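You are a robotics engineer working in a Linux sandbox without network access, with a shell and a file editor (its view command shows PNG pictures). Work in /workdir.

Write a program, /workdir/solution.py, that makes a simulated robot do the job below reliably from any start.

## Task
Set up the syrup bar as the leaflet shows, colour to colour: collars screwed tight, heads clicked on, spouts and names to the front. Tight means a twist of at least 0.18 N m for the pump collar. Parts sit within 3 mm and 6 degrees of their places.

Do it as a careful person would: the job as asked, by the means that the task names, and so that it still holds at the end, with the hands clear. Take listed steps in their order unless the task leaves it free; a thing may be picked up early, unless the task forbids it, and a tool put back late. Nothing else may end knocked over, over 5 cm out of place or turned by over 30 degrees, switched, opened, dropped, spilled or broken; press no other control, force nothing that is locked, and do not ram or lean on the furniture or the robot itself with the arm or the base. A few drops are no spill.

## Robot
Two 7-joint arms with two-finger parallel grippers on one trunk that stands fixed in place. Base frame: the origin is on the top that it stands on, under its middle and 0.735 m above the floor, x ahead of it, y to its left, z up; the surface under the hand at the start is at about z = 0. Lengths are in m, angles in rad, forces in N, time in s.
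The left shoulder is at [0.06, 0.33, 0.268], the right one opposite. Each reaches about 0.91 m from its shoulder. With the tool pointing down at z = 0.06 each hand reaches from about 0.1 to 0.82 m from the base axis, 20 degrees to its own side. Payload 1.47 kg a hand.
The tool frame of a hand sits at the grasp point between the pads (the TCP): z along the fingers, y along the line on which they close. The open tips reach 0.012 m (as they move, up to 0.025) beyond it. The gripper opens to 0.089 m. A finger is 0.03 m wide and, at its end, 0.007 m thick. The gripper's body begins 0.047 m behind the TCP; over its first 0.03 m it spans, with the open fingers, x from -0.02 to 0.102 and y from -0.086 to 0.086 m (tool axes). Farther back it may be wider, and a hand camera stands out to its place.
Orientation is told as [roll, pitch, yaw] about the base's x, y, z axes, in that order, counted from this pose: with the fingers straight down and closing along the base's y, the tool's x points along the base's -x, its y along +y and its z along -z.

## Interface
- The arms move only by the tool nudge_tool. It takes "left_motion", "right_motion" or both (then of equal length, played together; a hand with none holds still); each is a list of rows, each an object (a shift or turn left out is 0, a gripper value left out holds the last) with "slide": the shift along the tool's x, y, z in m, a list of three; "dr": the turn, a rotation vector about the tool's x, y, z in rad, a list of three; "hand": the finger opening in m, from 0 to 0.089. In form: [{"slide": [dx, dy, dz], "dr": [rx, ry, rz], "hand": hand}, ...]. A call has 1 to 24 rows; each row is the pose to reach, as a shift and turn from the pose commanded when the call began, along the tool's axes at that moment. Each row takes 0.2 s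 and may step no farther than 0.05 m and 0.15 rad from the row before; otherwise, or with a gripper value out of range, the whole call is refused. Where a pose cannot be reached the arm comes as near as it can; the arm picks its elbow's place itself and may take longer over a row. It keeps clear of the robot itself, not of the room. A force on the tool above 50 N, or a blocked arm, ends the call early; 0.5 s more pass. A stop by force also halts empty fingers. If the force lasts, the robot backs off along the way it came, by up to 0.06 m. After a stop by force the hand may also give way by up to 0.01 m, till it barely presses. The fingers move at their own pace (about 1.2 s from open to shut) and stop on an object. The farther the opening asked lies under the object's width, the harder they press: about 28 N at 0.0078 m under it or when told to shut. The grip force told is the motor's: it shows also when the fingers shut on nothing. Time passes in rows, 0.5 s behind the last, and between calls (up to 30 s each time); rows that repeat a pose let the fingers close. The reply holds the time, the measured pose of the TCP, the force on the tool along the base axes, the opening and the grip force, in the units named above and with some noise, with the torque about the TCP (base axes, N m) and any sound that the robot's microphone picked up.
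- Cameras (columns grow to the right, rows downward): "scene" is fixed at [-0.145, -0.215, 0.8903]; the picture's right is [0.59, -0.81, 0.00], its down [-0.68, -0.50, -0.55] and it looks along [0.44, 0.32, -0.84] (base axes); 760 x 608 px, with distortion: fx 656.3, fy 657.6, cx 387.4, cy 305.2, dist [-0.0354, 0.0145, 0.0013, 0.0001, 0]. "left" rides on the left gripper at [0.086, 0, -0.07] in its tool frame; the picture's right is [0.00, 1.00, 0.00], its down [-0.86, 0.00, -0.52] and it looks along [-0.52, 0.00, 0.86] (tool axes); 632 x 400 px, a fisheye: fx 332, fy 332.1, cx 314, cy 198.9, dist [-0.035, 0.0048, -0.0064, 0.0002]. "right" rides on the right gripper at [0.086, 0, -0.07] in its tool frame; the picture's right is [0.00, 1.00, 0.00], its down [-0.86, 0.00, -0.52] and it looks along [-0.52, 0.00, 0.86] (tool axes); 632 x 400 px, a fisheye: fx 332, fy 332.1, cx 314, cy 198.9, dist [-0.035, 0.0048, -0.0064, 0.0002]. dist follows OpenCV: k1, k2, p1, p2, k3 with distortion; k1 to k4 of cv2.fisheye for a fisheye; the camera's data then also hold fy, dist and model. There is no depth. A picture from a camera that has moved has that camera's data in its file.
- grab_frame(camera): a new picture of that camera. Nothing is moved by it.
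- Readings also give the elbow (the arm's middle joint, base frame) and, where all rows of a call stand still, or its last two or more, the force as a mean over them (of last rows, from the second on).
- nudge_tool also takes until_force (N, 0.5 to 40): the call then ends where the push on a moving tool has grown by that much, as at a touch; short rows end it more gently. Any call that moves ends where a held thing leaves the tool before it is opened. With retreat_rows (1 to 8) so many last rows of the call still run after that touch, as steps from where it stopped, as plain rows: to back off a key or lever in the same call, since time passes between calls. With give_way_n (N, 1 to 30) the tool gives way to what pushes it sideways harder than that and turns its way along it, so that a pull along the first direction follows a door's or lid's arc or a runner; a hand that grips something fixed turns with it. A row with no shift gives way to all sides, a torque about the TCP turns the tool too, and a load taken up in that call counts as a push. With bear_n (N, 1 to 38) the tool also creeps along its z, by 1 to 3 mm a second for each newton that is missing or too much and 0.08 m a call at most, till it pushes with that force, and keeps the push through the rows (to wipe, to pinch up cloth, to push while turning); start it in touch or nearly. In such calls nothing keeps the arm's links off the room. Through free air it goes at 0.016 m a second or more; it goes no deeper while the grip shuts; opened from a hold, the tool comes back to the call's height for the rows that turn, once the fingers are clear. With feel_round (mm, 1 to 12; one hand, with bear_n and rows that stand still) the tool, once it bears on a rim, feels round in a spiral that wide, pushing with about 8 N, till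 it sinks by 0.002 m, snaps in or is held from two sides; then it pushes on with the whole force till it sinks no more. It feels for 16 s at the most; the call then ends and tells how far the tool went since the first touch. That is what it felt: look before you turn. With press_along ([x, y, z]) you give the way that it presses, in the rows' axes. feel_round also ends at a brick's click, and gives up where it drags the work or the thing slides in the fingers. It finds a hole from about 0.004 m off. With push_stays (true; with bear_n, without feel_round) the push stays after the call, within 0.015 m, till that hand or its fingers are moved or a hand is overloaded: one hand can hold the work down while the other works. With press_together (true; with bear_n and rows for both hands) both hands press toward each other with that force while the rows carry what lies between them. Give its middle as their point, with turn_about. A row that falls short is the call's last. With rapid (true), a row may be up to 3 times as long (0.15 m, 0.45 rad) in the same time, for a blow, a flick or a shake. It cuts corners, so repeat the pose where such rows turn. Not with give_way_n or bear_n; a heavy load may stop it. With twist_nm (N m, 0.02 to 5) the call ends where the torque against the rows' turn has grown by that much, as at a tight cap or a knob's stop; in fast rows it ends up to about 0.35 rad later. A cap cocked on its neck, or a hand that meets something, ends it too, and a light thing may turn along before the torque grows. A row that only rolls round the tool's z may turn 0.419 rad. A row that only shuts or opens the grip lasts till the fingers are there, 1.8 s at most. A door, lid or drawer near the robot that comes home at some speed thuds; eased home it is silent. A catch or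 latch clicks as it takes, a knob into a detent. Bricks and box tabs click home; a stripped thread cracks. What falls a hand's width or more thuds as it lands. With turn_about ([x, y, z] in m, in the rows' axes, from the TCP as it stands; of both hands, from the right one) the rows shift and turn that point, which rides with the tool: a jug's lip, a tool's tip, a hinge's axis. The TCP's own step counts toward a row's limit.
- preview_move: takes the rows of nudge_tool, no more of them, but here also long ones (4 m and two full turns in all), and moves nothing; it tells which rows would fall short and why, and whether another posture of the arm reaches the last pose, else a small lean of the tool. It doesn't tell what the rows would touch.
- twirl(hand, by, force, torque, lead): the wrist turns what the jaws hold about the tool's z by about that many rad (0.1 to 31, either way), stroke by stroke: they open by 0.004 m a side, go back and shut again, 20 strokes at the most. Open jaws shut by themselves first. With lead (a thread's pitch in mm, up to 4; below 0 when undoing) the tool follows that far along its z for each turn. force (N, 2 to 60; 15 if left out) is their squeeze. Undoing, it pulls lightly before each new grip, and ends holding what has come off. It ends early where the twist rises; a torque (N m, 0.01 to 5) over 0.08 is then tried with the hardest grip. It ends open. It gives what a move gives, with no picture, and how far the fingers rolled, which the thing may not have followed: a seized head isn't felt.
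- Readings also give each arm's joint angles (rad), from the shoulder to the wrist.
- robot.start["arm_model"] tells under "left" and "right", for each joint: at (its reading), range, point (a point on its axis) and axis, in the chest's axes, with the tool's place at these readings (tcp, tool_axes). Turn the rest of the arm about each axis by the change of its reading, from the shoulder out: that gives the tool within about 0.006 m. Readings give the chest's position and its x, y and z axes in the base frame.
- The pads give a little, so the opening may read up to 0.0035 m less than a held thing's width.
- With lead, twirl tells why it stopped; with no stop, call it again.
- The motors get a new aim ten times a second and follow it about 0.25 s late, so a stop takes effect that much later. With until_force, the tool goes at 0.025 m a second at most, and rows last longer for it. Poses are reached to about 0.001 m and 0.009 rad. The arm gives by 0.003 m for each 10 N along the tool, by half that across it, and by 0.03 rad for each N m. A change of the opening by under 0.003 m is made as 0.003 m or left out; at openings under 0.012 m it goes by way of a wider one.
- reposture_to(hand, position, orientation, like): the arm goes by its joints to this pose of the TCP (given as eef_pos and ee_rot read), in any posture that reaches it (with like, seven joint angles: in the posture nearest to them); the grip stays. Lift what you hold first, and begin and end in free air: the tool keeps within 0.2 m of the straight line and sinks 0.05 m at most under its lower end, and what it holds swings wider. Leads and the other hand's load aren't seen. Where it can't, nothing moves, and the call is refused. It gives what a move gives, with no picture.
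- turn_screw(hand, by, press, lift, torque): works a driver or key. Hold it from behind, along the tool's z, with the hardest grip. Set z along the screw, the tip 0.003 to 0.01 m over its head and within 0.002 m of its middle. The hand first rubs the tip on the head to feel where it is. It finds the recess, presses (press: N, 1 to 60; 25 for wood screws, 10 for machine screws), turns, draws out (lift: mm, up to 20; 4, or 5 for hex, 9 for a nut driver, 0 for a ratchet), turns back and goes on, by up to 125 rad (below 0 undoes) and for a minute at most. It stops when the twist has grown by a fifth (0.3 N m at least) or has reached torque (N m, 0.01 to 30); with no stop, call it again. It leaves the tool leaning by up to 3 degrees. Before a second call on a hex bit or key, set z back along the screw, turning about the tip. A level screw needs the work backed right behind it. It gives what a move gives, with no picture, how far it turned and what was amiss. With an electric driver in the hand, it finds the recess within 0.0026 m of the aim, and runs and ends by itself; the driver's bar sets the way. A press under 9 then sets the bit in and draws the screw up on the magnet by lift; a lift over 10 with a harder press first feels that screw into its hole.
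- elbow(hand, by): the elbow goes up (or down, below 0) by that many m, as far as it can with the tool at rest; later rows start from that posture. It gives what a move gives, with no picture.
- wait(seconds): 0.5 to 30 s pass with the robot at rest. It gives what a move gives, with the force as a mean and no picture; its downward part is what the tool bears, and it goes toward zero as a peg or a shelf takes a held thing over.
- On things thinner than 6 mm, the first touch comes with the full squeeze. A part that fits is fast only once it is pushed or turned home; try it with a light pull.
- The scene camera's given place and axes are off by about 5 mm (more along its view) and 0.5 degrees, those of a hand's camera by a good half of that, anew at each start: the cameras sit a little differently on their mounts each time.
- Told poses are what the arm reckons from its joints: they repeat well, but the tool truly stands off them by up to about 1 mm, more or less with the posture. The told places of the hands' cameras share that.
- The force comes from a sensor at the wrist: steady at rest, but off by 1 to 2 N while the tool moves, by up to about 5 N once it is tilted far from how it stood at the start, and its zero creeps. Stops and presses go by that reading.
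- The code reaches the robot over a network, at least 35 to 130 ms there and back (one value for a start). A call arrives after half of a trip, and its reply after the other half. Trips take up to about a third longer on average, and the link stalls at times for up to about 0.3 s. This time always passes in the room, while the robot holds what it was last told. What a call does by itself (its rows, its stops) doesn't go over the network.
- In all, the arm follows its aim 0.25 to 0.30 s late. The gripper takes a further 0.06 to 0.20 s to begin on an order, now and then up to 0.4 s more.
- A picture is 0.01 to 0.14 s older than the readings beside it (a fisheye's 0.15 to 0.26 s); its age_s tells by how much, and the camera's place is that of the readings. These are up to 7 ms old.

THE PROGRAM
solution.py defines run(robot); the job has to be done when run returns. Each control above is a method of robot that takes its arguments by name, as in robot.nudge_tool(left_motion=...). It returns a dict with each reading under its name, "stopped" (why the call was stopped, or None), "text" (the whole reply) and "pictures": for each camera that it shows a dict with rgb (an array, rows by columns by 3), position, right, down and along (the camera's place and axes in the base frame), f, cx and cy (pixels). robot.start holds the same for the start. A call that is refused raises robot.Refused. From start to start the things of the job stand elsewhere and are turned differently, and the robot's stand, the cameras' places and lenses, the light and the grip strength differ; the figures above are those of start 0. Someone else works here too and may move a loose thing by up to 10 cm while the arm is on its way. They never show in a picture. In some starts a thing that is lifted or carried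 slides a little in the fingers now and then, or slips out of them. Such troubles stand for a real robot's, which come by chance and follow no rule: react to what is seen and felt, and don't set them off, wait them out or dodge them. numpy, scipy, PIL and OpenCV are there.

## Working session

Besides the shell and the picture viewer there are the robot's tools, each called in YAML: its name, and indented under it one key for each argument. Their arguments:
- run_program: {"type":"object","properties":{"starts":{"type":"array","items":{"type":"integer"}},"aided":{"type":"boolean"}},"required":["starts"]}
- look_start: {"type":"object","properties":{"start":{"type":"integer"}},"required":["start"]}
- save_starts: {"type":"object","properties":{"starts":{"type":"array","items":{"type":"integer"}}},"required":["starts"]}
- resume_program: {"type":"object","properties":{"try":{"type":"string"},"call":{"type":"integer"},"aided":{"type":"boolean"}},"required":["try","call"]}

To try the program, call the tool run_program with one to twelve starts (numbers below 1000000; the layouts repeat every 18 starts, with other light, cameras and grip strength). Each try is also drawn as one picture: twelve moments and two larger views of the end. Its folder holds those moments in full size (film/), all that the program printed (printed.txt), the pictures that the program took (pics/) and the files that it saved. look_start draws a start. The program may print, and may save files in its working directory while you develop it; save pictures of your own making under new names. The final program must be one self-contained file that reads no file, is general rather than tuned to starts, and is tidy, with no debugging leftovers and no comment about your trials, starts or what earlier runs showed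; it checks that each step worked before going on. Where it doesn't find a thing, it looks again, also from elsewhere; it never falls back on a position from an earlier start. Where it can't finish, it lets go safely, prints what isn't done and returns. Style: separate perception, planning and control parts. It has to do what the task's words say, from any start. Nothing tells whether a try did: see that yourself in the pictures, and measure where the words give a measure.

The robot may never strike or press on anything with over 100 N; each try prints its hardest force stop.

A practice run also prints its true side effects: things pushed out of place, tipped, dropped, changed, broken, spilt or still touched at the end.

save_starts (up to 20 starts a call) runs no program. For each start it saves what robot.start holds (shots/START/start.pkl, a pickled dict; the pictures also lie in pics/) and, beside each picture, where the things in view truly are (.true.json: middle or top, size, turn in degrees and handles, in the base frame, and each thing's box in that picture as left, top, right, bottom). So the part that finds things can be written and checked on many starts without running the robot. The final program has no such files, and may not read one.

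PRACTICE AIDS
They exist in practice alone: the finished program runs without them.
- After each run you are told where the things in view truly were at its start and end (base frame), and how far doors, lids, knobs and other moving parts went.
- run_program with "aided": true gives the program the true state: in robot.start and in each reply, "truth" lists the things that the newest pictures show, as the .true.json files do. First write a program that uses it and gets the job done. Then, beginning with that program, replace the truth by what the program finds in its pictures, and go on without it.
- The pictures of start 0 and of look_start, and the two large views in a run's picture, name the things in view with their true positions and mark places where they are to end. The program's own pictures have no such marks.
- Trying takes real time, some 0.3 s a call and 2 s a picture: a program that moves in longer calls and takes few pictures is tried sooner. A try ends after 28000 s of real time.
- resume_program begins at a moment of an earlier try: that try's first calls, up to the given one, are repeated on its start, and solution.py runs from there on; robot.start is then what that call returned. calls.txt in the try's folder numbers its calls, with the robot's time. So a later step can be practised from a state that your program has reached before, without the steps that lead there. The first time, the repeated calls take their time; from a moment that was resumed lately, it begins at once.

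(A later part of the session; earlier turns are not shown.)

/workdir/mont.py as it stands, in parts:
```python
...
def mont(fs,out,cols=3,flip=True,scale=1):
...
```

run_program:
  starts: [200,201,202,203,204,205,206,207,208,209,210,211]
  aided: false

```text
start 200: the program ran to its end; ended at 1288 s after 643 calls; force stops 0; side effects: none; picture: runs/030_start200/film.png
truly, at the start (base frame, m): syrup caddy middle [0.338, 0.053, 0.02], turned -177.0 degrees; yellow syrup bottle middle [0.155, 0.143, 0.061], turned 3.0 degrees; yellow syrup pump middle [0.293, 0.206, 0.088], turned -57.0 degrees; yellow name card middle [0.465, -0.197, 0.028], turned -91.0 degrees; red syrup bottle middle [0.273, 0.535, 0.061], turned -171.0 degrees; red syrup pump middle [0.225, 0.31, 0.088], turned -57.0 degrees; red name card middle [0.463, -0.277, 0.028], turned -91.0 degrees; green syrup bottle middle [0.142, 0.018, 0.061], turned -22.0 degrees; green syrup pump middle [0.259, 0.258, 0.088], turned -57.0 degrees; green name card middle [0.467, -0.117, 0.028], turned -91.0 degrees; pump collar middle [0.169, -0.054, 0.009], turned -76.0 degrees; yellow pump head middle [0.345, -0.265, 0.012], turned 36.0 degrees; pump collar middle [0.239, -0.087, 0.009], turned -91.0 degrees; red pump head middle [0.315, -0.061, 0.012], turned -85.0 degrees; pump collar middle [0.164, -0.158, 0.009], turned -84.0 degrees; green pump head middle [0.316, -0.183, 0.012], turned -82.0 degrees
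truly, at the end (base frame, m): syrup caddy middle [0.338, 0.053, 0.02], turned -177.0 degrees; yellow syrup bottle middle [0.42, 0.04, 0.075], turned 94.0 degrees; yellow syrup pump middle [0.419, 0.039, 0.104], turned -19.0 degrees; yellow name card middle [0.416, 0.095, 0.047], turned -178.0 degrees; red syrup bottle middle [0.34, 0.036, 0.075], turned 93.0 degrees; red syrup pump middle [0.34, 0.036, 0.104], turned -170.0 degrees; red name card middle [0.336, 0.092, 0.047], turned -177.0 degrees; green syrup bottle middle [0.259, 0.031, 0.075], turned 3.0 degrees; green syrup pump middle [0.259, 0.031, 0.104], turned -145.0 degrees; green name card middle [0.257, 0.087, 0.047], turned -177.0 degrees; pump collar middle [0.42, 0.04, 0.132], turned -51.0 degrees; yellow pump head middle [0.418, 0.055, 0.18], turned -176.0 degrees; pump collar middle [0.259, 0.031, 0.132], turned -98.0 degrees; red pump head middle [0.339, 0.051, 0.18], turned -178.0 degrees; pump collar middle [0.34, 0.036, 0.132], turned -64.0 degrees; green pump head middle [0.258, 0.047, 0.18], turned -176.0 degrees
Trouble: the yellow bottle seems to have slipped in the fingers
Trouble: the yellow pump seems to have slipped in the fingers
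Trouble: the green pump seems to have slipped in the fingers
Trouble: the red pump seems to have slipped in the fingers
The syrup bar is set up.

start 201: the program ran to its end; ended at 1150 s after 581 calls; force stops 0; side effects: none; picture: runs/030_start201/film.png
truly, at the start (base frame, m): syrup caddy middle [0.417, 0.164, 0.02], turned -82.0 degrees; yellow syrup bottle middle [0.196, 0.308, 0.061], turned -9.0 degrees; yellow syrup pump middle [0.401, 0.359, 0.088], turned -110.0 degrees; yellow name card middle [0.423, -0.155, 0.028], turned -96.0 degrees; red syrup bottle middle [0.278, 0.513, 0.061], turned -34.0 degrees; red syrup pump middle [0.444, 0.476, 0.088], turned -110.0 degrees; red name card middle [0.415, -0.234, 0.028], turned -96.0 degrees; green syrup bottle middle [0.211, 0.151, 0.061], turned 81.0 degrees; green syrup pump middle [0.423, 0.418, 0.088], turned -110.0 degrees; green name card middle [0.432, -0.075, 0.028], turned -96.0 degrees; pump collar middle [0.243, 0.016, 0.009], turned -16.0 degrees; yellow pump head middle [0.28, -0.096, 0.012], turned -21.0 degrees; pump collar middle [0.17, -0.027, 0.009], turned 99.0 degrees; red pump head middle [0.331, -0.029, 0.012], turned -108.0 degrees; pump collar middle [0.16, -0.149, 0.009], turned -104.0 degrees; green pump head middle [0.351, -0.103, 0.012], turned -82.0 degrees
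truly, at the end (base frame, m): syrup caddy middle [0.417, 0.164, 0.02], turned -82.0 degrees; yellow syrup bottle middle [0.424, 0.245, 0.075], turned -82.0 degrees; yellow syrup pump middle [0.425, 0.245, 0.104], turned -133.0 degrees; yellow name card middle [0.367, 0.238, 0.047], turned -82.0 degrees; red syrup bottle middle [0.435, 0.166, 0.075], turned -171.0 degrees; red syrup pump middle [0.436, 0.166, 0.104], turned 150.0 degrees; red name card middle [0.379, 0.159, 0.047], turned -82.0 degrees; green syrup bottle middle [0.447, 0.087, 0.075], turned 9.0 degrees; green syrup pump middle [0.447, 0.087, 0.104], turned 174.0 degrees; green name card middle [0.391, 0.079, 0.047], turned -81.0 degrees; pump collar middle [0.435, 0.166, 0.132], turned 17.0 degrees; yellow pump head middle [0.409, 0.243, 0.179], turned -83.0 degrees; pump collar middle [0.424, 0.245, 0.132], turned -178.0 degrees; red pump head middle [0.42, 0.164, 0.18], turned -83.0 degrees; pump collar middle [0.447, 0.087, 0.132], turned -46.0 degrees; green pump head middle [0.431, 0.085, 0.18], turned -82.0 degrees
Trouble: the red bottle seems to have slipped in the fingers
Trouble: the red pump seems to have slipped in the fingers
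Trouble: the red pump seems to have slipped in the fingers
Trouble: the yellow collar seems to have slipped in the fingers
The syrup bar is set up.

start 202: the program ran to its end; ended at 1264 s after 617 calls; force stops 1, the hardest at 50 N; side effects: none; picture: runs/030_start202/film.png
truly, at the start (base frame, m): syrup caddy middle [0.285, 0.177, 0.02], turned -132.0 degrees; yellow syrup bottle middle [0.422, 0.602, 0.061], turned 156.0 degrees; yellow syrup pump middle [0.409, 0.351, 0.088], turned -88.0 degrees; yellow name card middle [0.447, -0.113, 0.028], turned -105.0 degrees; red syrup bottle middle [0.619, 0.404, 0.061], turned -95.0 degrees; red syrup pump middle [0.404, 0.475, 0.088], turned -88.0 degrees; red name card middle [0.427, -0.19, 0.028], turned -105.0 degrees; green syrup bottle middle [0.189, 0.397, 0.061], turned -146.0 degrees; green syrup pump middle [0.406, 0.413, 0.088], turned -88.0 degrees; green name card middle [0.467, -0.035, 0.028], turned -105.0 degrees; pump collar middle [0.244, -0.021, 0.009], turned 81.0 degrees; yellow pump head middle [0.301, -0.204, 0.012], turned -92.0 degrees; pump collar middle [0.163, -0.042, 0.009], turned 33.0 degrees; red pump head middle [0.315, -0.035, 0.012], turned -98.0 degrees; pump collar middle [0.18, -0.113, 0.009], turned -60.0 degrees; green pump head middle [0.348, -0.12, 0.012], turned -60.0 degrees
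truly, at the end (base frame, m): syrup caddy middle [0.304, 0.139, 0.02], turned -132.0 degrees; yellow syrup bottle middle [0.371, 0.186, 0.075], turned 49.0 degrees; yellow syrup pump middle [0.371, 0.185, 0.104], turned -40.0 degrees; yellow name card middle [0.329, 0.224, 0.047], turned -131.0 degrees; red syrup bottle middle [0.318, 0.126, 0.075], turned 49.0 degrees; red syrup pump middle [0.318, 0.125, 0.104], turned -157.0 degrees; red name card middle [0.275, 0.164, 0.047], turned -132.0 degrees; green syrup bottle middle [0.264, 0.067, 0.075], turned 50.0 degrees; green syrup pump middle [0.265, 0.067, 0.104], turned 171.0 degrees; green name card middle [0.224, 0.103, 0.047], turned -132.0 degrees; pump collar middle [0.264, 0.067, 0.132], turned 91.0 degrees; yellow pump head middle [0.359, 0.196, 0.18], turned -132.0 degrees; pump collar middle [0.318, 0.126, 0.132], turned 36.0 degrees; red pump head middle [0.307, 0.136, 0.18], turned -133.0 degrees; pump collar middle [0.371, 0.186, 0.132], turned -19.0 degrees; green pump head middle [0.253, 0.078, 0.18], turned -131.0 degrees
Trouble: the green pump seems to have slipped in the fingers
Trouble: the yellow pump seems to have slipped in the fingers
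Trouble: not where it was: yellow collar
The syrup bar is set up.

start 203: the program ran to its end; ended at 1298 s after 612 calls; force stops 0; side effects: none; picture: runs/030_start203/film.png
truly, at the start (base frame, m): syrup caddy middle [0.262, 0.148, 0.02], turned 169.0 degrees; yellow syrup bottle middle [0.266, 0.473, 0.061], turned -173.0 degrees; yellow syrup pump middle [0.401, 0.292, 0.088], turned -64.0 degrees; yellow name card middle [0.474, -0.219, 0.028], turned -111.0 degrees; red syrup bottle middle [0.383, 0.509, 0.061], turned 25.0 degrees; red syrup pump middle [0.348, 0.404, 0.088], turned -64.0 degrees; red name card middle [0.445, -0.293, 0.028], turned -111.0 degrees; green syrup bottle middle [0.163, -0.051, 0.061], turned -8.0 degrees; green syrup pump middle [0.375, 0.348, 0.088], turned -64.0 degrees; green name card middle [0.503, -0.144, 0.028], turned -111.0 degrees; pump collar middle [0.312, -0.097, 0.009], turned -99.0 degrees; yellow pump head middle [0.284, -0.236, 0.012], turned -80.0 degrees; pump collar middle [0.172, -0.143, 0.009], turned -40.0 degrees; red pump head middle [0.382, -0.011, 0.012], turned 177.0 degrees; pump collar middle [0.17, -0.221, 0.009], turned -125.0 degrees; green pump head middle [0.292, -0.165, 0.012], turned -94.0 degrees
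truly, at the end (base frame, m): syrup caddy middle [0.226, 0.107, 0.02], turned 169.0 degrees; yellow syrup bottle middle [0.301, 0.074, 0.075], turned 169.0 degrees; yellow syrup pump middle [0.302, 0.074, 0.104], turned -105.0 degrees; yellow name card middle [0.312, 0.129, 0.047], turned 169.0 degrees; red syrup bottle middle [0.223, 0.09, 0.075], turned -9.0 degrees; red syrup pump middle [0.223, 0.09, 0.104], turned -134.0 degrees; red name card middle [0.233, 0.145, 0.047], turned 169.0 degrees; green syrup bottle middle [0.144, 0.104, 0.075], turned -10.0 degrees; green syrup pump middle [0.144, 0.104, 0.104], turned -135.0 degrees; green name card middle [0.155, 0.158, 0.047], turned 169.0 degrees; pump collar middle [0.223, 0.09, 0.132], turned -82.0 degrees; yellow pump head middle [0.305, 0.089, 0.18], turned 168.0 degrees; pump collar middle [0.301, 0.074, 0.132], turned -28.0 degrees; red pump head middle [0.226, 0.105, 0.18], turned 170.0 degrees; pump collar middle [0.144, 0.104, 0.132], turned -145.0 degrees; green pump head middle [0.147, 0.12, 0.18], turned 169.0 degrees
Trouble: not where it was: caddy
The syrup bar is set up.

start 204: the program ran to its end; ended at 1181 s after 602 calls; force stops 0; side effects: none; picture: runs/030_start204/film.png
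truly, at the start (base frame, m): syrup caddy middle [0.386, 0.176, 0.02], turned -86.0 degrees; yellow syrup bottle middle [0.214, 0.212, 0.061], turned -67.0 degrees; yellow syrup pump middle [0.469, 0.396, 0.088], turned -99.0 degrees; yellow name card middle [0.44, -0.103, 0.028], turned -97.0 degrees; red syrup bottle middle [0.37, 0.649, 0.061], turned 130.0 degrees; red syrup pump middle [0.489, 0.518, 0.088], turned -99.0 degrees; red name card middle [0.43, -0.182, 0.028], turned -97.0 degrees; green syrup bottle middle [0.23, 0.094, 0.061], turned 8.0 degrees; green syrup pump middle [0.479, 0.457, 0.088], turned -99.0 degrees; green name card middle [0.45, -0.023, 0.028], turned -97.0 degrees; pump collar middle [0.214, 0.019, 0.009], turned -99.0 degrees; yellow pump head middle [0.256, -0.125, 0.012], turned -86.0 degrees; pump collar middle [0.216, -0.062, 0.009], turned -76.0 degrees; red pump head middle [0.354, -0.007, 0.012], turned -86.0 degrees; pump collar middle [0.271, -0.181, 0.009], turned 88.0 degrees; green pump head middle [0.299, -0.07, 0.012], turned -80.0 degrees
truly, at the end (base frame, m): syrup caddy middle [0.386, 0.176, 0.02], turned -86.0 degrees; yellow syrup bottle middle [0.398, 0.258, 0.075], turned 97.0 degrees; yellow syrup pump middle [0.398, 0.258, 0.104], turned -122.0 degrees; yellow name card middle [0.342, 0.253, 0.047], turned -85.0 degrees; red syrup bottle middle [0.404, 0.178, 0.075], turned 6.0 degrees; red syrup pump middle [0.404, 0.177, 0.104], turned -149.0 degrees; red name card middle [0.348, 0.173, 0.047], turned -84.0 degrees; green syrup bottle middle [0.411, 0.098, 0.075], turned 95.0 degrees; green syrup pump middle [0.411, 0.097, 0.104], turned -178.0 degrees; green name card middle [0.355, 0.094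, 0.047], turned -85.0 degrees; pump collar middle [0.398, 0.258, 0.132], turned -73.0 degrees; yellow pump head middle [0.382, 0.256, 0.18], turned -85.0 degrees; pump collar middle [0.404, 0.178, 0.132], turned -46.0 degrees; red pump head middle [0.389, 0.176, 0.18], turned -85.0 degrees; pump collar middle [0.411, 0.098, 0.132], turned 115.0 degrees; green pump head middle [0.395, 0.096, 0.18], turned -86.0 degrees
Trouble: the red bottle seems to have slipped in the fingers
Trouble: the green bottle seems to have slipped in the fingers
Trouble: the green bottle seems to have slipped in the fingers
Trouble: the green bottle seems to have slipped in the fingers
Trouble: the green pump seems to have slipped in the fingers
Trouble: the spout of the yellow head is not to the front
The syrup bar is set up.

start 205: the program ran to its end; ended at 1460 s after 754 calls; force stops 0; side effects: none; picture: runs/030_start205/film.png
truly, at the start (base frame, m): syrup caddy middle [0.232, 0.178, 0.02], turned -172.0 degrees; yellow syrup bottle middle [0.068, 0.465, 0.061], turned 132.0 degrees; yellow syrup pump middle [0.403, 0.315, 0.088], turned -94.0 degrees; yellow name card middle [0.395, -0.065, 0.028], turned -91.0 degrees; red syrup bottle middle [0.277, 0.338, 0.061], turned -45.0 degrees; red syrup pump middle [0.412, 0.439, 0.088], turned -94.0 degrees; red name card middle [0.395, -0.145, 0.028], turned -91.0 degrees; green syrup bottle middle [0.348, 0.609, 0.061], turned -79.0 degrees; green syrup pump middle [0.408, 0.377, 0.088], turned -94.0 degrees; green name card middle [0.396, 0.015, 0.028], turned -91.0 degrees; pump collar middle [0.213, 0.052, 0.009], turned -113.0 degrees; yellow pump head middle [0.178, -0.181, 0.012], turned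 -89.0 degrees; pump collar middle [0.205, -0.044, 0.009], turned -80.0 degrees; red pump head middle [0.307, 0.013, 0.012], turned -107.0 degrees; pump collar middle [0.133, -0.044, 0.009], turned -79.0 degrees; green pump head middle [0.317, -0.125, 0.012], turned -108.0 degrees
truly, at the end (base frame, m): syrup caddy middle [0.264, 0.153, 0.02], turned 175.0 degrees; yellow syrup bottle middle [0.342, 0.127, 0.075], turned -95.0 degrees; yellow syrup pump middle [0.342, 0.128, 0.104], turned -127.0 degrees; yellow name card middle [0.347, 0.184, 0.047], turned 174.0 degrees; red syrup bottle middle [0.262, 0.135, 0.075], turned -94.0 degrees; red syrup pump middle [0.262, 0.135, 0.104], turned 135.0 degrees; red name card middle [0.267, 0.192, 0.047], turned 175.0 degrees; green syrup bottle middle [0.182, 0.142, 0.075], turned 176.0 degrees; green syrup pump middle [0.182, 0.142, 0.104], turned 174.0 degrees; green name card middle [0.187, 0.199, 0.047], turned 175.0 degrees; pump collar middle [0.262, 0.135, 0.132], turned -102.0 degrees; yellow pump head middle [0.345, 0.144, 0.179], turned 172.0 degrees; pump collar middle [0.182, 0.142, 0.132], turned -36.0 degrees; red pump head middle [0.263, 0.15, 0.18], turned 175.0 degrees; pump collar middle [0.342, 0.127, 0.132], turned -62.0 degrees; green pump head middle [0.184, 0.158, 0.18], turned 175.0 degrees
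Trouble: the green bottle seems to have slipped in the fingers
Trouble: the yellow bottle seems to have slipped in the fingers
Trouble: the red pump seems to have slipped in the fingers
Trouble: not where it was: green collar
Trouble: the yellow head does not go in
Trouble: the yellow card seems to have slipped in the fingers
The syrup bar is set up.

start 206: the program ran to its end; ended at 1295 s after 646 calls; force stops 0; side effects: none; picture: runs/030_start206/film.png
truly, at the start (base frame, m): syrup caddy middle [0.259, 0.145, 0.02], turned 9.0 degrees; yellow syrup bottle middle [0.143, 0.459, 0.061], turned 160.0 degrees; yellow syrup pump middle [0.345, 0.434, 0.088], turned -83.0 degrees; yellow name card middle [0.395, -0.041, 0.028], turned -79.0 degrees; red syrup bottle middle [0.225, 0.263, 0.061], turned 141.0 degrees; red syrup pump middle [0.33, 0.557, 0.088], turned -83.0 degrees; red name card middle [0.41, -0.12, 0.028], turned -79.0 degrees; green syrup bottle middle [0.548, 0.451, 0.061], turned 142.0 degrees; green syrup pump middle [0.338, 0.495, 0.088], turned -83.0 degrees; green name card middle [0.38, 0.037, 0.028], turned -79.0 degrees; pump collar middle [0.162, 0.024, 0.009], turned -63.0 degrees; yellow pump head middle [0.284, -0.142, 0.012], turned -119.0 degrees; pump collar middle [0.116, -0.062, 0.009], turned -56.0 degrees; red pump head middle [0.31, -0.01, 0.012], turned -65.0 degrees; pump collar middle [0.192, -0.097, 0.009], turned 91.0 degrees; green pump head middle [0.305, -0.07, 0.012], turned -98.0 degrees
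truly, at the end (base frame, m): syrup caddy middle [0.259, 0.145, 0.02], turned 9.0 degrees; yellow syrup bottle middle [0.178, 0.151, 0.075], turned 10.0 degrees; yellow syrup pump middle [0.178, 0.151, 0.104], turned 138.0 degrees; yellow name card middle [0.186, 0.095, 0.047], turned 9.0 degrees; red syrup bottle middle [0.257, 0.163, 0.075], turned 101.0 degrees; red syrup pump middle [0.256, 0.163, 0.104], turned -159.0 degrees; red name card middle [0.265, 0.107, 0.047], turned 9.0 degrees; green syrup bottle middle [0.336, 0.176, 0.075], turned 99.0 degrees; green syrup pump middle [0.336, 0.176, 0.104], turned -130.0 degrees; green name card middle [0.343, 0.121, 0.047], turned 8.0 degrees; pump collar middle [0.257, 0.163, 0.132], turned -90.0 degrees; yellow pump head middle [0.18, 0.135, 0.18], turned 9.0 degrees; pump collar middle [0.178, 0.151, 0.132], turned -115.0 degrees; red pump head middle [0.258, 0.148, 0.181], turned 9.0 degrees; pump collar middle [0.336, 0.176, 0.132], turned 149.0 degrees; green pump head middle [0.338, 0.16, 0.179], turned 8.0 degrees
Trouble: the yellow bottle seems to have slipped in the fingers
Trouble: the yellow bottle seems to have slipped in the fingers
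Trouble: the yellow bottle seems to have slipped in the fingers
Trouble: the yellow pump seems to have slipped in the fingers
Trouble: not where it was: yellow collar
The syrup bar is set up.

start 207: the program ran to its end; ended at 1142 s after 569 calls; force stops 0; side effects: none; picture: runs/030_start207/film.png
truly, at the start (base frame, m): syrup caddy middle [0.167, 0.083, 0.02], turned 105.0 degrees; yellow syrup bottle middle [0.397, 0.005, 0.061], turned -120.0 degrees; yellow syrup pump middle [0.451, 0.224, 0.088], turned -89.0 degrees; yellow name card middle [0.443, -0.165, 0.028], turned -93.0 degrees; red syrup bottle middle [0.348, 0.092, 0.061], turned 30.0 degrees; red syrup pump middle [0.448, 0.348, 0.088], turned -89.0 degrees; red name card middle [0.439, -0.245, 0.028], turned -93.0 degrees; green syrup bottle middle [0.296, 0.557, 0.061], turned -105.0 degrees; green syrup pump middle [0.449, 0.286, 0.088], turned -89.0 degrees; green name card middle [0.447, -0.085, 0.028], turned -93.0 degrees; pump collar middle [0.304, -0.018, 0.009], turned -103.0 degrees; yellow pump head middle [0.285, -0.232, 0.012], turned -102.0 degrees; pump collar middle [0.182, -0.16, 0.009], turned -97.0 degrees; red pump head middle [0.225, -0.088, 0.012], turned -88.0 degrees; pump collar middle [0.193, -0.261, 0.009], turned 167.0 degrees; green pump head middle [0.31, -0.082, 0.012], turned -99.0 degrees
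truly, at the end (base frame, m): syrup caddy middle [0.167, 0.083, 0.02], turned 105.0 degrees; yellow syrup bottle middle [0.171, 0.001, 0.075], turned -164.0 degrees; yellow syrup pump middle [0.171, 0.001, 0.104], turned -164.0 degrees; yellow name card middle [0.226, 0.015, 0.047], turned 105.0 degrees; red syrup bottle middle [0.15, 0.078, 0.075], turned 16.0 degrees; red syrup pump middle [0.15, 0.077, 0.104], turned -163.0 degrees; red name card middle [0.205, 0.092, 0.047], turned 105.0 degrees; green syrup bottle middle [0.129, 0.155, 0.075], turned -75.0 degrees; green syrup pump middle [0.129, 0.155, 0.104], turned -82.0 degrees; green name card middle [0.184, 0.17, 0.047], turned 105.0 degrees; pump collar middle [0.129, 0.155, 0.132], turned -96.0 degrees; yellow pump head middle [0.187, 0.006, 0.18], turned 105.0 degrees; pump collar middle [0.171, 0.001, 0.132], turned -117.0 degrees; red pump head middle [0.165, 0.081, 0.18], turned 105.0 degrees; pump collar middle [0.15, 0.078, 0.132], turned 108.0 degrees; green pump head middle [0.144, 0.159, 0.18], turned 104.0 degrees
Trouble: the green bottle seems to have slipped in the fingers
Trouble: not where it was: yellow head
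The syrup bar is set up.

start 208: the program ran to its end; ended at 1289 s after 653 calls; force stops 0; side effects: none; picture: runs/030_start208/film.png
truly, at the start (base frame, m): syrup caddy middle [0.328, 0.317, 0.02], turned 180.0 degrees; yellow syrup bottle middle [0.162, 0.457, 0.061], turned -175.0 degrees; yellow syrup pump middle [0.349, 0.431, 0.088], turned -99.0 degrees; yellow name card middle [0.467, -0.092, 0.028], turned -89.0 degrees; red syrup bottle middle [0.172, 0.629, 0.061], turned -72.0 degrees; red syrup pump middle [0.368, 0.553, 0.088], turned -99.0 degrees; red name card middle [0.469, -0.172, 0.028], turned -89.0 degrees; green syrup bottle middle [0.434, 0.134, 0.061], turned 50.0 degrees; green syrup pump middle [0.359, 0.492, 0.088], turned -99.0 degrees; green name card middle [0.466, -0.012, 0.028], turned -89.0 degrees; pump collar middle [0.162, 0.162, 0.009], turned -55.0 degrees; yellow pump head middle [0.272, -0.061, 0.012], turned 12.0 degrees; pump collar middle [0.236, 0.054, 0.009], turned -92.0 degrees; red pump head middle [0.348, 0.081, 0.012], turned -79.0 degrees; pump collar middle [0.181, -0.048, 0.009], turned -70.0 degrees; green pump head middle [0.346, 0.016, 0.012], turned -77.0 degrees
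truly, at the end (base frame, m): syrup caddy middle [0.328, 0.317, 0.02], turned 180.0 degrees; yellow syrup bottle middle [0.408, 0.298, 0.075], turned 90.0 degrees; yellow syrup pump middle [0.409, 0.298, 0.104], turned 176.0 degrees; yellow name card middle [0.408, 0.355, 0.047], turned 180.0 degrees; red syrup bottle middle [0.328, 0.299, 0.075], turned 90.0 degrees; red syrup pump middle [0.328, 0.298, 0.104], turned -130.0 degrees; red name card middle [0.329, 0.354, 0.047], turned 179.0 degrees; green syrup bottle middle [0.248, 0.3, 0.075], turned 1.0 degrees; green syrup pump middle [0.248, 0.3, 0.104], turned -97.0 degrees; green name card middle [0.249, 0.355, 0.047], turned 179.0 degrees; pump collar middle [0.408, 0.298, 0.132], turned -9.0 degrees; yellow pump head middle [0.409, 0.313, 0.18], turned -180.0 degrees; pump collar middle [0.328, 0.299, 0.132], turned -35.0 degrees; red pump head middle [0.328, 0.314, 0.18], turned -178.0 degrees; pump collar middle [0.248, 0.3, 0.132], turned -18.0 degrees; green pump head middle [0.248, 0.316, 0.18], turned -179.0 degrees
Trouble: the red bottle seems to have slipped in the fingers
Trouble: the yellow pump seems to have slipped in the fingers
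Trouble: the red card seems to have slipped in the fingers
Trouble: the green card seems to have slipped in the fingers
The syrup bar is set up.

start 209: the program ran to its end; ended at 1378 s after 698 calls; force stops 0; side effects: none; picture: runs/030_start209/film.png
truly, at the start (base frame, m): syrup caddy middle [0.293, 0.17, 0.02], turned 172.0 degrees; yellow syrup bottle middle [0.205, 0.355, 0.061], turned 58.0 degrees; yellow syrup pump middle [0.375, 0.333, 0.088], turned -83.0 degrees; yellow name card middle [0.437, -0.081, 0.028], turned -77.0 degrees; red syrup bottle middle [0.461, 0.46, 0.061], turned 98.0 degrees; red syrup pump middle [0.361, 0.456, 0.088], turned -83.0 degrees; red name card middle [0.454, -0.159, 0.028], turned -77.0 degrees; green syrup bottle middle [0.149, 0.543, 0.061], turned -122.0 degrees; green syrup pump middle [0.368, 0.394, 0.088], turned -83.0 degrees; green name card middle [0.419, -0.003, 0.028], turned -77.0 degrees; pump collar middle [0.256, 0.031, 0.009], turned 63.0 degrees; yellow pump head middle [0.337, -0.213, 0.012], turned -54.0 degrees; pump collar middle [0.14, -0.056, 0.009], turned -124.0 degrees; red pump head middle [0.27, -0.051, 0.012], turned -133.0 degrees; pump collar middle [0.229, -0.199, 0.009], turned -80.0 degrees; green pump head middle [0.354, -0.083, 0.012], turned -113.0 degrees
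truly, at the end (base frame, m): syrup caddy middle [0.294, 0.169, 0.02], turned 150.0 degrees; yellow syrup bottle middle [0.355, 0.112, 0.075], turned 60.0 degrees; yellow syrup pump middle [0.355, 0.112, 0.104], turned -170.0 degrees; yellow name card middle [0.383, 0.161, 0.047], turned 150.0 degrees; red syrup bottle middle [0.286, 0.153, 0.075], turned 60.0 degrees; red syrup pump middle [0.286, 0.152, 0.104], turned 160.0 degrees; red name card middle [0.314, 0.202, 0.047], turned 150.0 degrees; green syrup bottle middle [0.216, 0.193, 0.075], turned 151.0 degrees; green syrup pump middle [0.216, 0.193, 0.104], turned -171.0 degrees; green name card middle [0.244, 0.241, 0.047], turned 150.0 degrees; pump collar middle [0.286, 0.153, 0.132], turned 85.0 degrees; yellow pump head middle [0.363, 0.125, 0.18], turned 150.0 degrees; pump collar middle [0.355, 0.112, 0.132], turned -102.0 degrees; red pump head middle [0.294, 0.166, 0.18], turned 150.0 degrees; pump collar middle [0.216, 0.193, 0.132], turned -145.0 degrees; green pump head middle [0.224, 0.207, 0.18], turned 150.0 degrees
Trouble: the green bottle seems to have slipped in the fingers
Trouble: the yellow pump seems to have slipped in the fingers
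Trouble: the red pump seems to have slipped in the fingers
Trouble: the yellow head does not go in
The syrup bar is set up.

start 210: the program ran to its end; ended at 1212 s after 615 calls; force stops 0; side effects: none; picture: runs/030_start210/film.png
truly, at the start (base frame, m): syrup caddy middle [0.322, 0.123, 0.02], turned -79.0 degrees; yellow syrup bottle middle [0.138, 0.088, 0.061], turned -113.0 degrees; yellow syrup pump middle [0.341, 0.36, 0.088], turned -101.0 degrees; yellow name card middle [0.389, -0.143, 0.028], turned -93.0 degrees; red syrup bottle middle [0.111, 0.198, 0.061], turned -52.0 degrees; red syrup pump middle [0.364, 0.482, 0.088], turned -101.0 degrees; red name card middle [0.385, -0.223, 0.028], turned -93.0 degrees; green syrup bottle middle [0.227, 0.312, 0.061], turned 49.0 degrees; green syrup pump middle [0.352, 0.421, 0.088], turned -101.0 degrees; green name card middle [0.394, -0.064, 0.028], turned -93.0 degrees; pump collar middle [0.192, -0.032, 0.009], turned -109.0 degrees; yellow pump head middle [0.184, -0.118, 0.012], turned -90.0 degrees; pump collar middle [0.084, -0.064, 0.009], turned -84.0 degrees; red pump head middle [0.265, -0.079, 0.012], turned -42.0 degrees; pump collar middle [0.073, -0.131, 0.009], turned -52.0 degrees; green pump head middle [0.261, -0.177, 0.012], turned -111.0 degrees
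truly, at the end (base frame, m): syrup caddy middle [0.322, 0.123, 0.02], turned -79.0 degrees; yellow syrup bottle middle [0.325, 0.204, 0.075], turned -78.0 degrees; yellow syrup pump middle [0.325, 0.204, 0.104], turned 151.0 degrees; yellow name card middle [0.27, 0.195, 0.047], turned -79.0 degrees; red syrup bottle middle [0.34, 0.126, 0.075], turned 11.0 degrees; red syrup pump middle [0.339, 0.126, 0.104], turned -180.0 degrees; red name card middle [0.284, 0.116, 0.047], turned -80.0 degrees; green syrup bottle middle [0.354, 0.046, 0.075], turned 101.0 degrees; green syrup pump middle [0.354, 0.047, 0.104], turned -157.0 degrees; green name card middle [0.301, 0.037, 0.047], turned -79.0 degrees; pump collar middle [0.354, 0.046, 0.132], turned -138.0 degrees; yellow pump head middle [0.309, 0.201, 0.18], turned -80.0 degrees; pump collar middle [0.34, 0.126, 0.132], turned -80.0 degrees; red pump head middle [0.324, 0.123, 0.18], turned -80.0 degrees; pump collar middle [0.325, 0.204, 0.132], turned -21.0 degrees; green pump head middle [0.339, 0.044, 0.18], turned -80.0 degrees
Trouble: the green bottle seems to have slipped in the fingers
Trouble: the yellow pump seems to have slipped in the fingers
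Trouble: the yellow pump seems to have slipped in the fingers
The syrup bar is set up.

start 211: the program ran to its end; ended at 1901 s after 901 calls; force stops 0; side effects: none; picture: runs/030_start211/film.png
truly, at the start (base frame, m): syrup caddy middle [0.32, 0.038, 0.02], turned 9.0 degrees; yellow syrup bottle middle [0.173, 0.236, 0.061], turned 159.0 degrees; yellow syrup pump middle [0.401, 0.267, 0.088], turned -110.0 degrees; yellow name card middle [0.419, -0.199, 0.028], turned -91.0 degrees; red syrup bottle middle [0.558, 0.338, 0.061], turned 87.0 degrees; red syrup pump middle [0.443, 0.384, 0.088], turned -110.0 degrees; red name card middle [0.417, -0.279, 0.028], turned -91.0 degrees; green syrup bottle middle [0.37, 0.178, 0.061], turned 133.0 degrees; green syrup pump middle [0.422, 0.325, 0.088], turned -110.0 degrees; green name card middle [0.421, -0.119, 0.028], turned -91.0 degrees; pump collar middle [0.123, 0.013, 0.009], turned -95.0 degrees; yellow pump head middle [0.348, -0.262, 0.012], turned -106.0 degrees; pump collar middle [0.183, -0.165, 0.009], turned -128.0 degrees; red pump head middle [0.352, -0.099, 0.012], turned -94.0 degrees; pump collar middle [0.201, -0.293, 0.009], turned -131.0 degrees; green pump head middle [0.239, -0.096, 0.012], turned -65.0 degrees
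truly, at the end (base frame, m): syrup caddy middle [0.32, 0.038, 0.02], turned 9.0 degrees; yellow syrup bottle middle [0.238, 0.044, 0.075], turned -170.0 degrees; yellow syrup pump middle [0.238, 0.044, 0.104], turned -158.0 degrees; yellow name card middle [0.247, -0.013, 0.047], turned 9.0 degrees; red syrup bottle middle [0.318, 0.056, 0.075], turned -83.0 degrees; red syrup pump middle [0.317, 0.056, 0.104], turned -98.0 degrees; red name card middle [0.325, 0.0, 0.047], turned 9.0 degrees; green syrup bottle middle [0.397, 0.067, 0.075], turned 99.0 degrees; green syrup pump middle [0.397, 0.068, 0.104], turned -100.0 degrees; green name card middle [0.405, 0.013, 0.047], turned 9.0 degrees; pump collar middle [0.397, 0.067, 0.132], turned -155.0 degrees; yellow pump head middle [0.241, 0.028, 0.18], turned 9.0 degrees; pump collar middle [0.318, 0.056, 0.132], turned -101.0 degrees; red pump head middle [0.319, 0.04, 0.18], turned 9.0 degrees; pump collar middle [0.238, 0.044, 0.132], turned -167.0 degrees; green pump head middle [0.399, 0.052, 0.179], turned 8.0 degrees
Trouble: the red bottle seems to have slipped in the fingers
Trouble: the red pump seems to have slipped in the fingers
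Trouble: the spout of the red head is not to the front
Trouble: the green head does not go in
Trouble: the green head seems to have slipped in the fingers
Trouble: the green head does not go in
Trouble: the green head does not go in
Trouble: the green head does not go in
Trouble: the green head does not go in
The syrup bar is set up.
```

```bash
cd /workdir && cp solution.py solution_030.txt && cp -r src src_030 && ls runs/030_start211 && ls runs/030_start211/pics | tail -3 && sed -n 1,3p runs/030_start211/calls.txt | cut -c1-200 && grep -n "feel_round" runs/030_start211/calls.txt | cut -c1-250; for s in runs/030*; do echo $s $(grep -c feel_round $s/calls.txt); done
```

```text
calls.txt
film
film.png
pics
printed.txt
solution.py
951_left.png
955_left.json
955_left.png
1 3.7 s nudge_tool
2 4.4 s nudge_tool
3 8.6 s reposture_to
runs/030_start200 0
runs/030_start201 0
runs/030_start202 0
runs/030_start203 0
runs/030_start204 0
runs/030_start205 0
runs/030_start206 0
runs/030_start207 0
runs/030_start208 0
runs/030_start209 0
runs/030_start210 0
runs/030_start211 0
```

View /workdir/runs/030_start211/film.png

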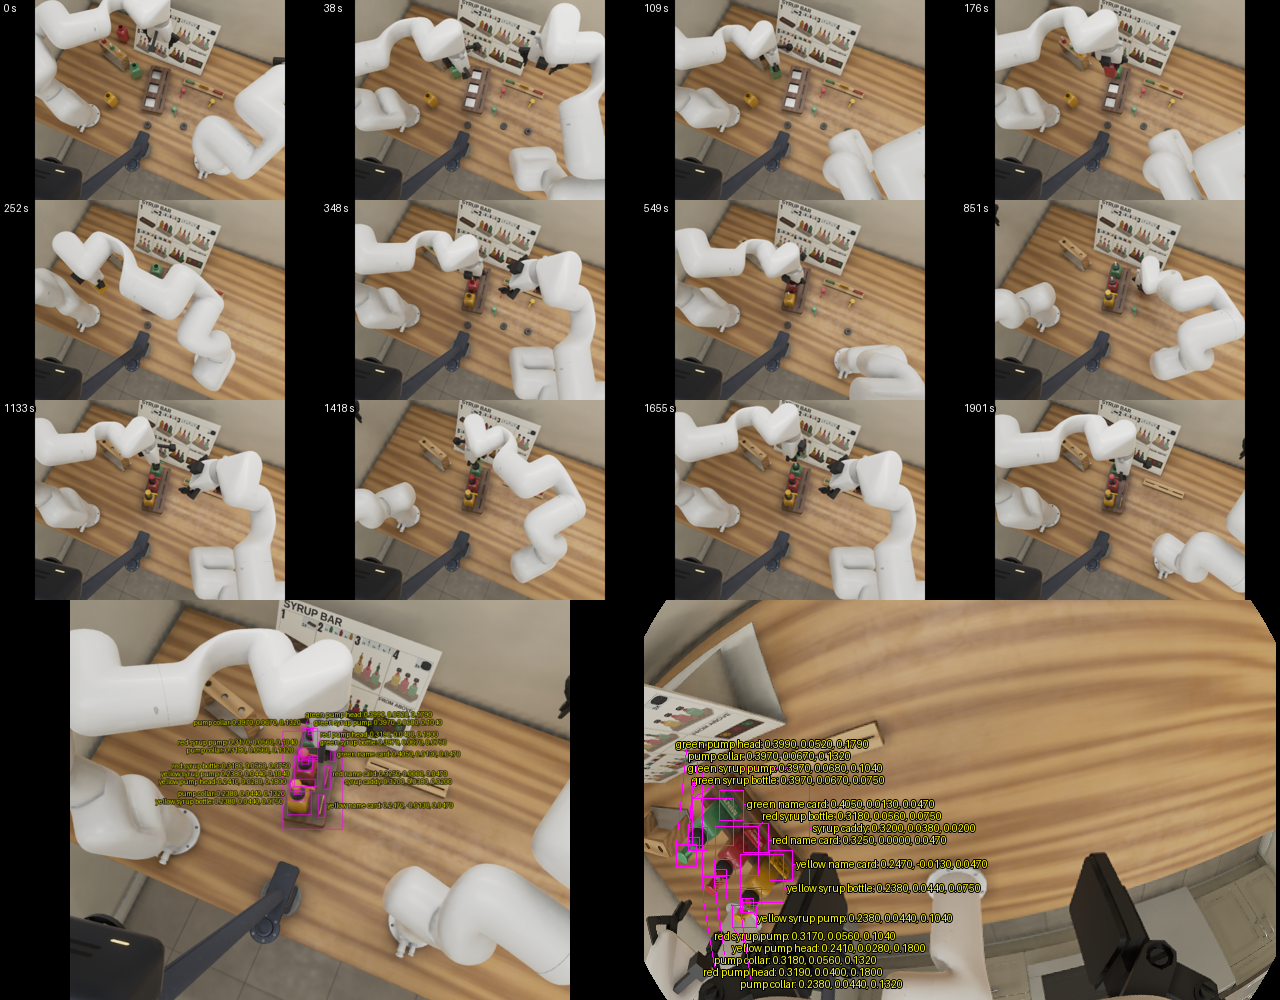

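```bash
cd /workdir && awk '$2>1020 && $2<1760' runs/030_start211/calls.txt | awk '{printf "%s:%s:%s ", $1,$2,substr($4,1,2)}' | fold -w 220; echo; ls runs/030_start211/pics/*.png | sed 's/.*\///' | tr '\n' ' ' | fold -w 220; cat mont.py | head -20; cat runs/030_start211/pics/955_left.json
```

```text
506:1021.3:nu 507:1022.3:wa 508:1022.4:gr 509:1023.5:nu 510:1026.3:nu 511:1043.5:nu 512:1044.5:nu 513:1045.6:wa 514:1046.6:wa 515:1046.7:gr 516:1047.8:nu 517:1050.5:nu 518:1067.7:nu 519:1068.7:nu 520:1069.7:wa 521:1070.8
:wa 522:1070.8:gr 523:1072.0:wa 524:1073.0:wa 525:1074.0:nu 526:1074.8:nu 527:1076.4:re 528:1077.4:wa 529:1077.5:gr 530:1078.3:re 531:1079.4:wa 532:1079.5:gr 533:1080.5:wa 534:1080.6:gr 535:1083.1:re 536:1084.2:wa 537:10
84.2:gr 538:1086.2:nu 539:1087.3:wa 540:1087.3:gr 541:1088.5:nu 542:1091.2:nu 543:1108.3:nu 544:1109.3:nu 545:1110.4:wa 546:1111.4:wa 547:1111.5:gr 548:1112.6:nu 549:1115.4:nu 550:1132.6:nu 551:1133.6:nu 552:1134.6:wa 55
3:1135.7:wa 554:1135.7:gr 555:1136.7:nu 556:1139.7:nu 557:1156.8:nu 558:1157.8:nu 559:1158.9:wa 560:1159.9:wa 561:1160.0:gr 562:1161.3:nu 563:1163.5:nu 564:1180.7:nu 565:1181.4:nu 566:1182.5:wa 567:1183.6:wa 568:1183.7:g
r 569:1185.0:nu 570:1187.9:nu 571:1205.0:nu 572:1206.0:nu 573:1207.1:wa 574:1208.1:wa 575:1208.2:gr 576:1209.9:nu 577:1213.0:nu 578:1230.2:nu 579:1231.2:nu 580:1232.2:wa 581:1233.2:wa 582:1234.3:wa 583:1235.3:nu 584:1237
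.2:re 585:1239.2:re 586:1240.8:re 587:1241.5:nu 588:1249.9:nu 589:1253.1:nu 590:1254.4:nu 591:1255.8:nu 592:1257.6:nu 593:1259.6:re 594:1261.4:re 595:1263.4:re 596:1265.4:re 597:1266.5:wa 598:1266.5:gr 599:1269.1:re 600:
1270.2:wa 601:1270.2:gr 602:1272.3:nu 603:1274.4:re 604:1275.4:wa 605:1275.5:gr 606:1283.5:nu 607:1284.6:wa 608:1284.7:gr 609:1287.8:nu 610:1288.8:wa 611:1288.9:gr 612:1290.6:nu 613:1292.1:nu 614:1294.1:nu 615:1296.5:re 
616:1297.6:wa 617:1297.7:gr 618:1299.7:nu 619:1300.7:wa 620:1300.8:gr 621:1301.9:nu 622:1304.9:nu 623:1322.1:nu 624:1323.1:nu 625:1324.1:wa 626:1325.2:wa 627:1325.3:gr 628:1326.4:nu 629:1329.5:nu 630:1346.7:nu 631:1347.7
:nu 632:1348.7:wa 633:1349.8:wa 634:1350.8:wa 635:1351.8:nu 636:1353.4:nu 637:1355.0:re 638:1356.0:wa 639:1356.1:gr 640:1358.1:re 641:1359.9:re 642:1360.9:wa 643:1361.0:gr 644:1362.0:wa 645:1362.1:gr 646:1364.7:re 647:13
66.5:re 648:1368.2:re 649:1369.3:wa 650:1369.3:gr 651:1371.3:nu 652:1372.3:wa 653:1372.4:gr 654:1373.7:nu 655:1376.5:nu 656:1393.9:nu 657:1394.8:nu 658:1395.9:wa 659:1397.0:wa 660:1397.0:gr 661:1398.2:nu 662:1401.0:nu 66
3:1418.2:nu 664:1419.2:nu 665:1420.2:wa 666:1421.3:wa 667:1421.3:gr 668:1422.5:nu 669:1425.3:nu 670:1442.5:nu 671:1443.5:nu 672:1444.5:wa 673:1445.6:wa 674:1445.7:gr 675:1447.0:nu 676:1450.1:nu 677:1467.2:nu 678:1468.4:n
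u 679:1469.4:wa 680:1470.5:wa 681:1470.5:gr 682:1472.0:nu 683:1475.0:nu 684:1492.2:nu 685:1493.2:nu 686:1494.2:wa 687:1495.3:wa 688:1495.4:gr 689:1497.1:nu 690:1500.2:nu 691:1517.3:nu 692:1518.3:nu 693:1519.4:wa 694:1520
.4:wa 695:1521.5:wa 696:1522.5:nu 697:1524.7:re 698:1525.5:nu 699:1533.8:nu 700:1537.4:nu 701:1538.6:nu 702:1539.8:nu 703:1541.7:nu 704:1545.6:re 705:1546.6:wa 706:1546.7:gr 707:1549.3:re 708:1550.3:wa 709:1550.4:gr 710:
1552.5:nu 711:1555.2:re 712:1557.0:re 713:1559.5:re 714:1562.1:re 715:1563.2:wa 716:1563.2:gr 717:1571.3:nu 718:1572.4:wa 719:1572.5:gr 720:1575.5:nu 721:1576.6:wa 722:1576.6:gr 723:1578.1:nu 724:1580.7:nu 725:1582.8:nu 
726:1584.6:re 727:1585.7:wa 728:1585.7:gr 729:1587.7:nu 730:1588.7:wa 731:1588.8:gr 732:1590.1:nu 733:1592.8:nu 734:1610.0:nu 735:1611.0:nu 736:1612.0:wa 737:1613.1:wa 738:1613.2:gr 739:1614.3:nu 740:1616.9:nu 741:1634.1
:nu 742:1635.1:nu 743:1636.1:wa 744:1637.2:wa 745:1638.2:wa 746:1639.2:nu 747:1641.3:nu 748:1644.4:re 749:1645.4:wa 750:1645.5:gr 751:1647.4:re 752:1649.2:re 753:1650.3:wa 754:1650.3:gr 755:1651.4:wa 756:1651.5:gr 757:16
55.2:re 758:1656.3:wa 759:1656.3:gr 760:1658.3:nu 761:1659.4:wa 762:1659.5:gr 763:1660.8:nu 764:1663.5:nu 765:1680.7:nu 766:1681.6:nu 767:1682.7:wa 768:1683.7:wa 769:1683.8:gr 770:1684.9:nu 771:1687.6:nu 772:1704.8:nu 77
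3:1705.8:nu 774:1706.8:wa 775:1707.9:wa 776:1708.0:gr 777:1709.1:nu 778:1712.2:nu 779:1713.6:nu 780:1714.9:nu 781:1716.0:wa 782:1716.0:gr 783:1717.3:nu 784:1718.7:nu 785:1720.9:re 786:1722.4:nu 787:1723.4:wa 788:1726.3:n
u 789:1727.1:nu 790:1727.8:nu 791:1728.6:nu 792:1729.4:nu 793:1730.2:nu 794:1731.0:nu 795:1731.7:nu 796:1732.5:nu 797:1733.3:nu 798:1734.0:nu 799:1734.8:nu 800:1735.7:nu 801:1736.4:nu 802:1737.2:nu 803:1738.0:nu 804:1738
.8:nu 805:1739.5:nu 806:1740.7:nu 807:1742.5:nu 808:1743.5:wa 809:1743.6:gr 810:1745.2:nu 811:1747.1:re 812:1748.9:re 813:1752.5:re 814:1753.6:wa 815:1753.7:gr 
000_left.png 000_right.png 000_scene.png 006_left.png 011_right.png 015_left.png 018_left.png 022_left.png 026_left.png 031_left.png 034_right.png 041_right.png 045_right.png 048_right.png 057_left.png 061_left.png 065_l
eft.png 072_left.png 076_left.png 083_left.png 088_left.png 092_left.png 095_left.png 102_left.png 109_left.png 113_right.png 116_left.png 119_left.png 123_left.png 130_left.png 144_right.png 148_right.png 151_right.png 
158_right.png 161_right.png 168_right.png 178_left.png 182_left.png 185_left.png 194_left.png 200_left.png 204_right.png 206_left.png 210_left.png 213_left.png 221_left.png 225_left.png 228_left.png 232_left.png 240_left
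.png 243_left.png 251_left.png 255_left.png 258_left.png 262_left.png 268_left.png 271_left.png 279_left.png 287_left.png 291_left.png 294_left.png 300_left.png 303_left.png 312_left.png 318_left.png 321_left.png 324_lef
t.png 332_left.png 335_left.png 344_left.png 348_left.png 351_left.png 354_left.png 360_left.png 364_left.png 373_left.png 376_left.png 379_left.png 386_left.png 393_right.png 396_right.png 399_right.png 408_right.png 41
1_right.png 417_right.png 435_right.png 440_right.png 444_right.png 447_right.png 453_right.png 456_right.png 462_right.png 474_left.png 478_left.png 481_left.png 487_left.png 501_left.png 507_left.png 510_left.png 514_l
eft.png 520_left.png 523_left.png 530_left.png 543_left.png 547_right.png 549_left.png 552_left.png 555_left.png 562_left.png 570_left.png 577_left.png 580_right.png 582_left.png 585_left.png 588_left.png 595_left.png 60
3_left.png 610_left.png 617_left.png 625_left.png 648_right.png 652_right.png 656_right.png 659_right.png 662_right.png 668_right.png 671_right.png 678_right.png 691_right.png 695_left.png 697_right.png 702_right.png 705
_right.png 712_right.png 720_right.png 727_right.png 734_right.png 742_right.png 760_right.png 763_right.png 770_left.png 774_left.png 777_left.png 783_left.png 786_left.png 793_left.png 805_left.png 809_right.png 811_le
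ft.png 815_left.png 818_left.png 825_left.png 832_left.png 838_left.png 866_left.png 872_left.png 875_left.png 878_left.png 885_left.png 888_left.png 895_left.png 899_left.png 902_left.png 905_left.png 912_left.png 915_l
eft.png 923_left.png 928_left.png 931_left.png 934_left.png 941_left.png 944_left.png 951_left.png 955_left.png import cv2,numpy as np,sys
def mont(fs,out,cols=3,flip=True,scale=1):
    ims=[]
    for f in fs:
        i=cv2.imread(f) if isinstance(f,str) else f
        if flip and i.shape[0]==400: i=i[::-1,::-1].copy()
        if isinstance(f,str): cv2.putText(i,f.split('/')[-1],(5,i.shape[0]-8),0,0.5,(255,255,0),1)
        ims.append(i)
    h,w=ims[0].shape[:2]
    ims=[cv2.resize(i,(int(w*scale),int(h*scale)),interpolation=cv2.INTER_AREA if scale<1 else cv2.INTER_CUBIC) for i in ims]
    while len(ims)%cols: ims.append(ims[0]*0)
    cv2.imwrite(out,np.vstack([np.hstack(ims[i:i+cols]) for i in range(0,len(ims),cols)]))
if __name__=='__main__': mont(sys.argv[3:],'v/a.png',int(sys.argv[1]),True,float(sys.argv[2]))
{"position": [0.3407, -0.0882, 0.3591], "right": [-0.9873, -0.1586, -0.0047], "down": [-0.1383, 0.8459, 0.5151], "along": [-0.0777, 0.5092, -0.8571], "f": 332.0, "cx": 314.0, "cy": 198.9, "fy": 332.1, "dist": [-0.035, 0.0048, -0.0064, 0.0002], "model": "fisheye", "age_s": 0.187}
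```

```bash
cd /workdir && python3 - <<'EOF'
import cv2,numpy as np
from mont import mont
ims=[]
for n in ['481_left','487_left','507_left','510_left','514_left','520_left','523_left','530_left','547_right','552_left','555_left','825_left','832_left','838_left','866_left','453_right']:
    i=cv2.imread(f'runs/030_start211/pics/{n}.png')[::-1,::-1]
    i=i[0:260,156:476] if 'right' not in n or n=='453_right' else i[70:330,156:476]
    i=cv2.resize(i,None,fx=1.25,fy=1.25,interpolation=cv2.INTER_CUBIC); cv2.putText(i,n,(5,15),0,.5,(255,255,0),1); ims.append(i)
mont(ims,'v/a.png',4,False,1)
EOF
```

```text
(no output)
```

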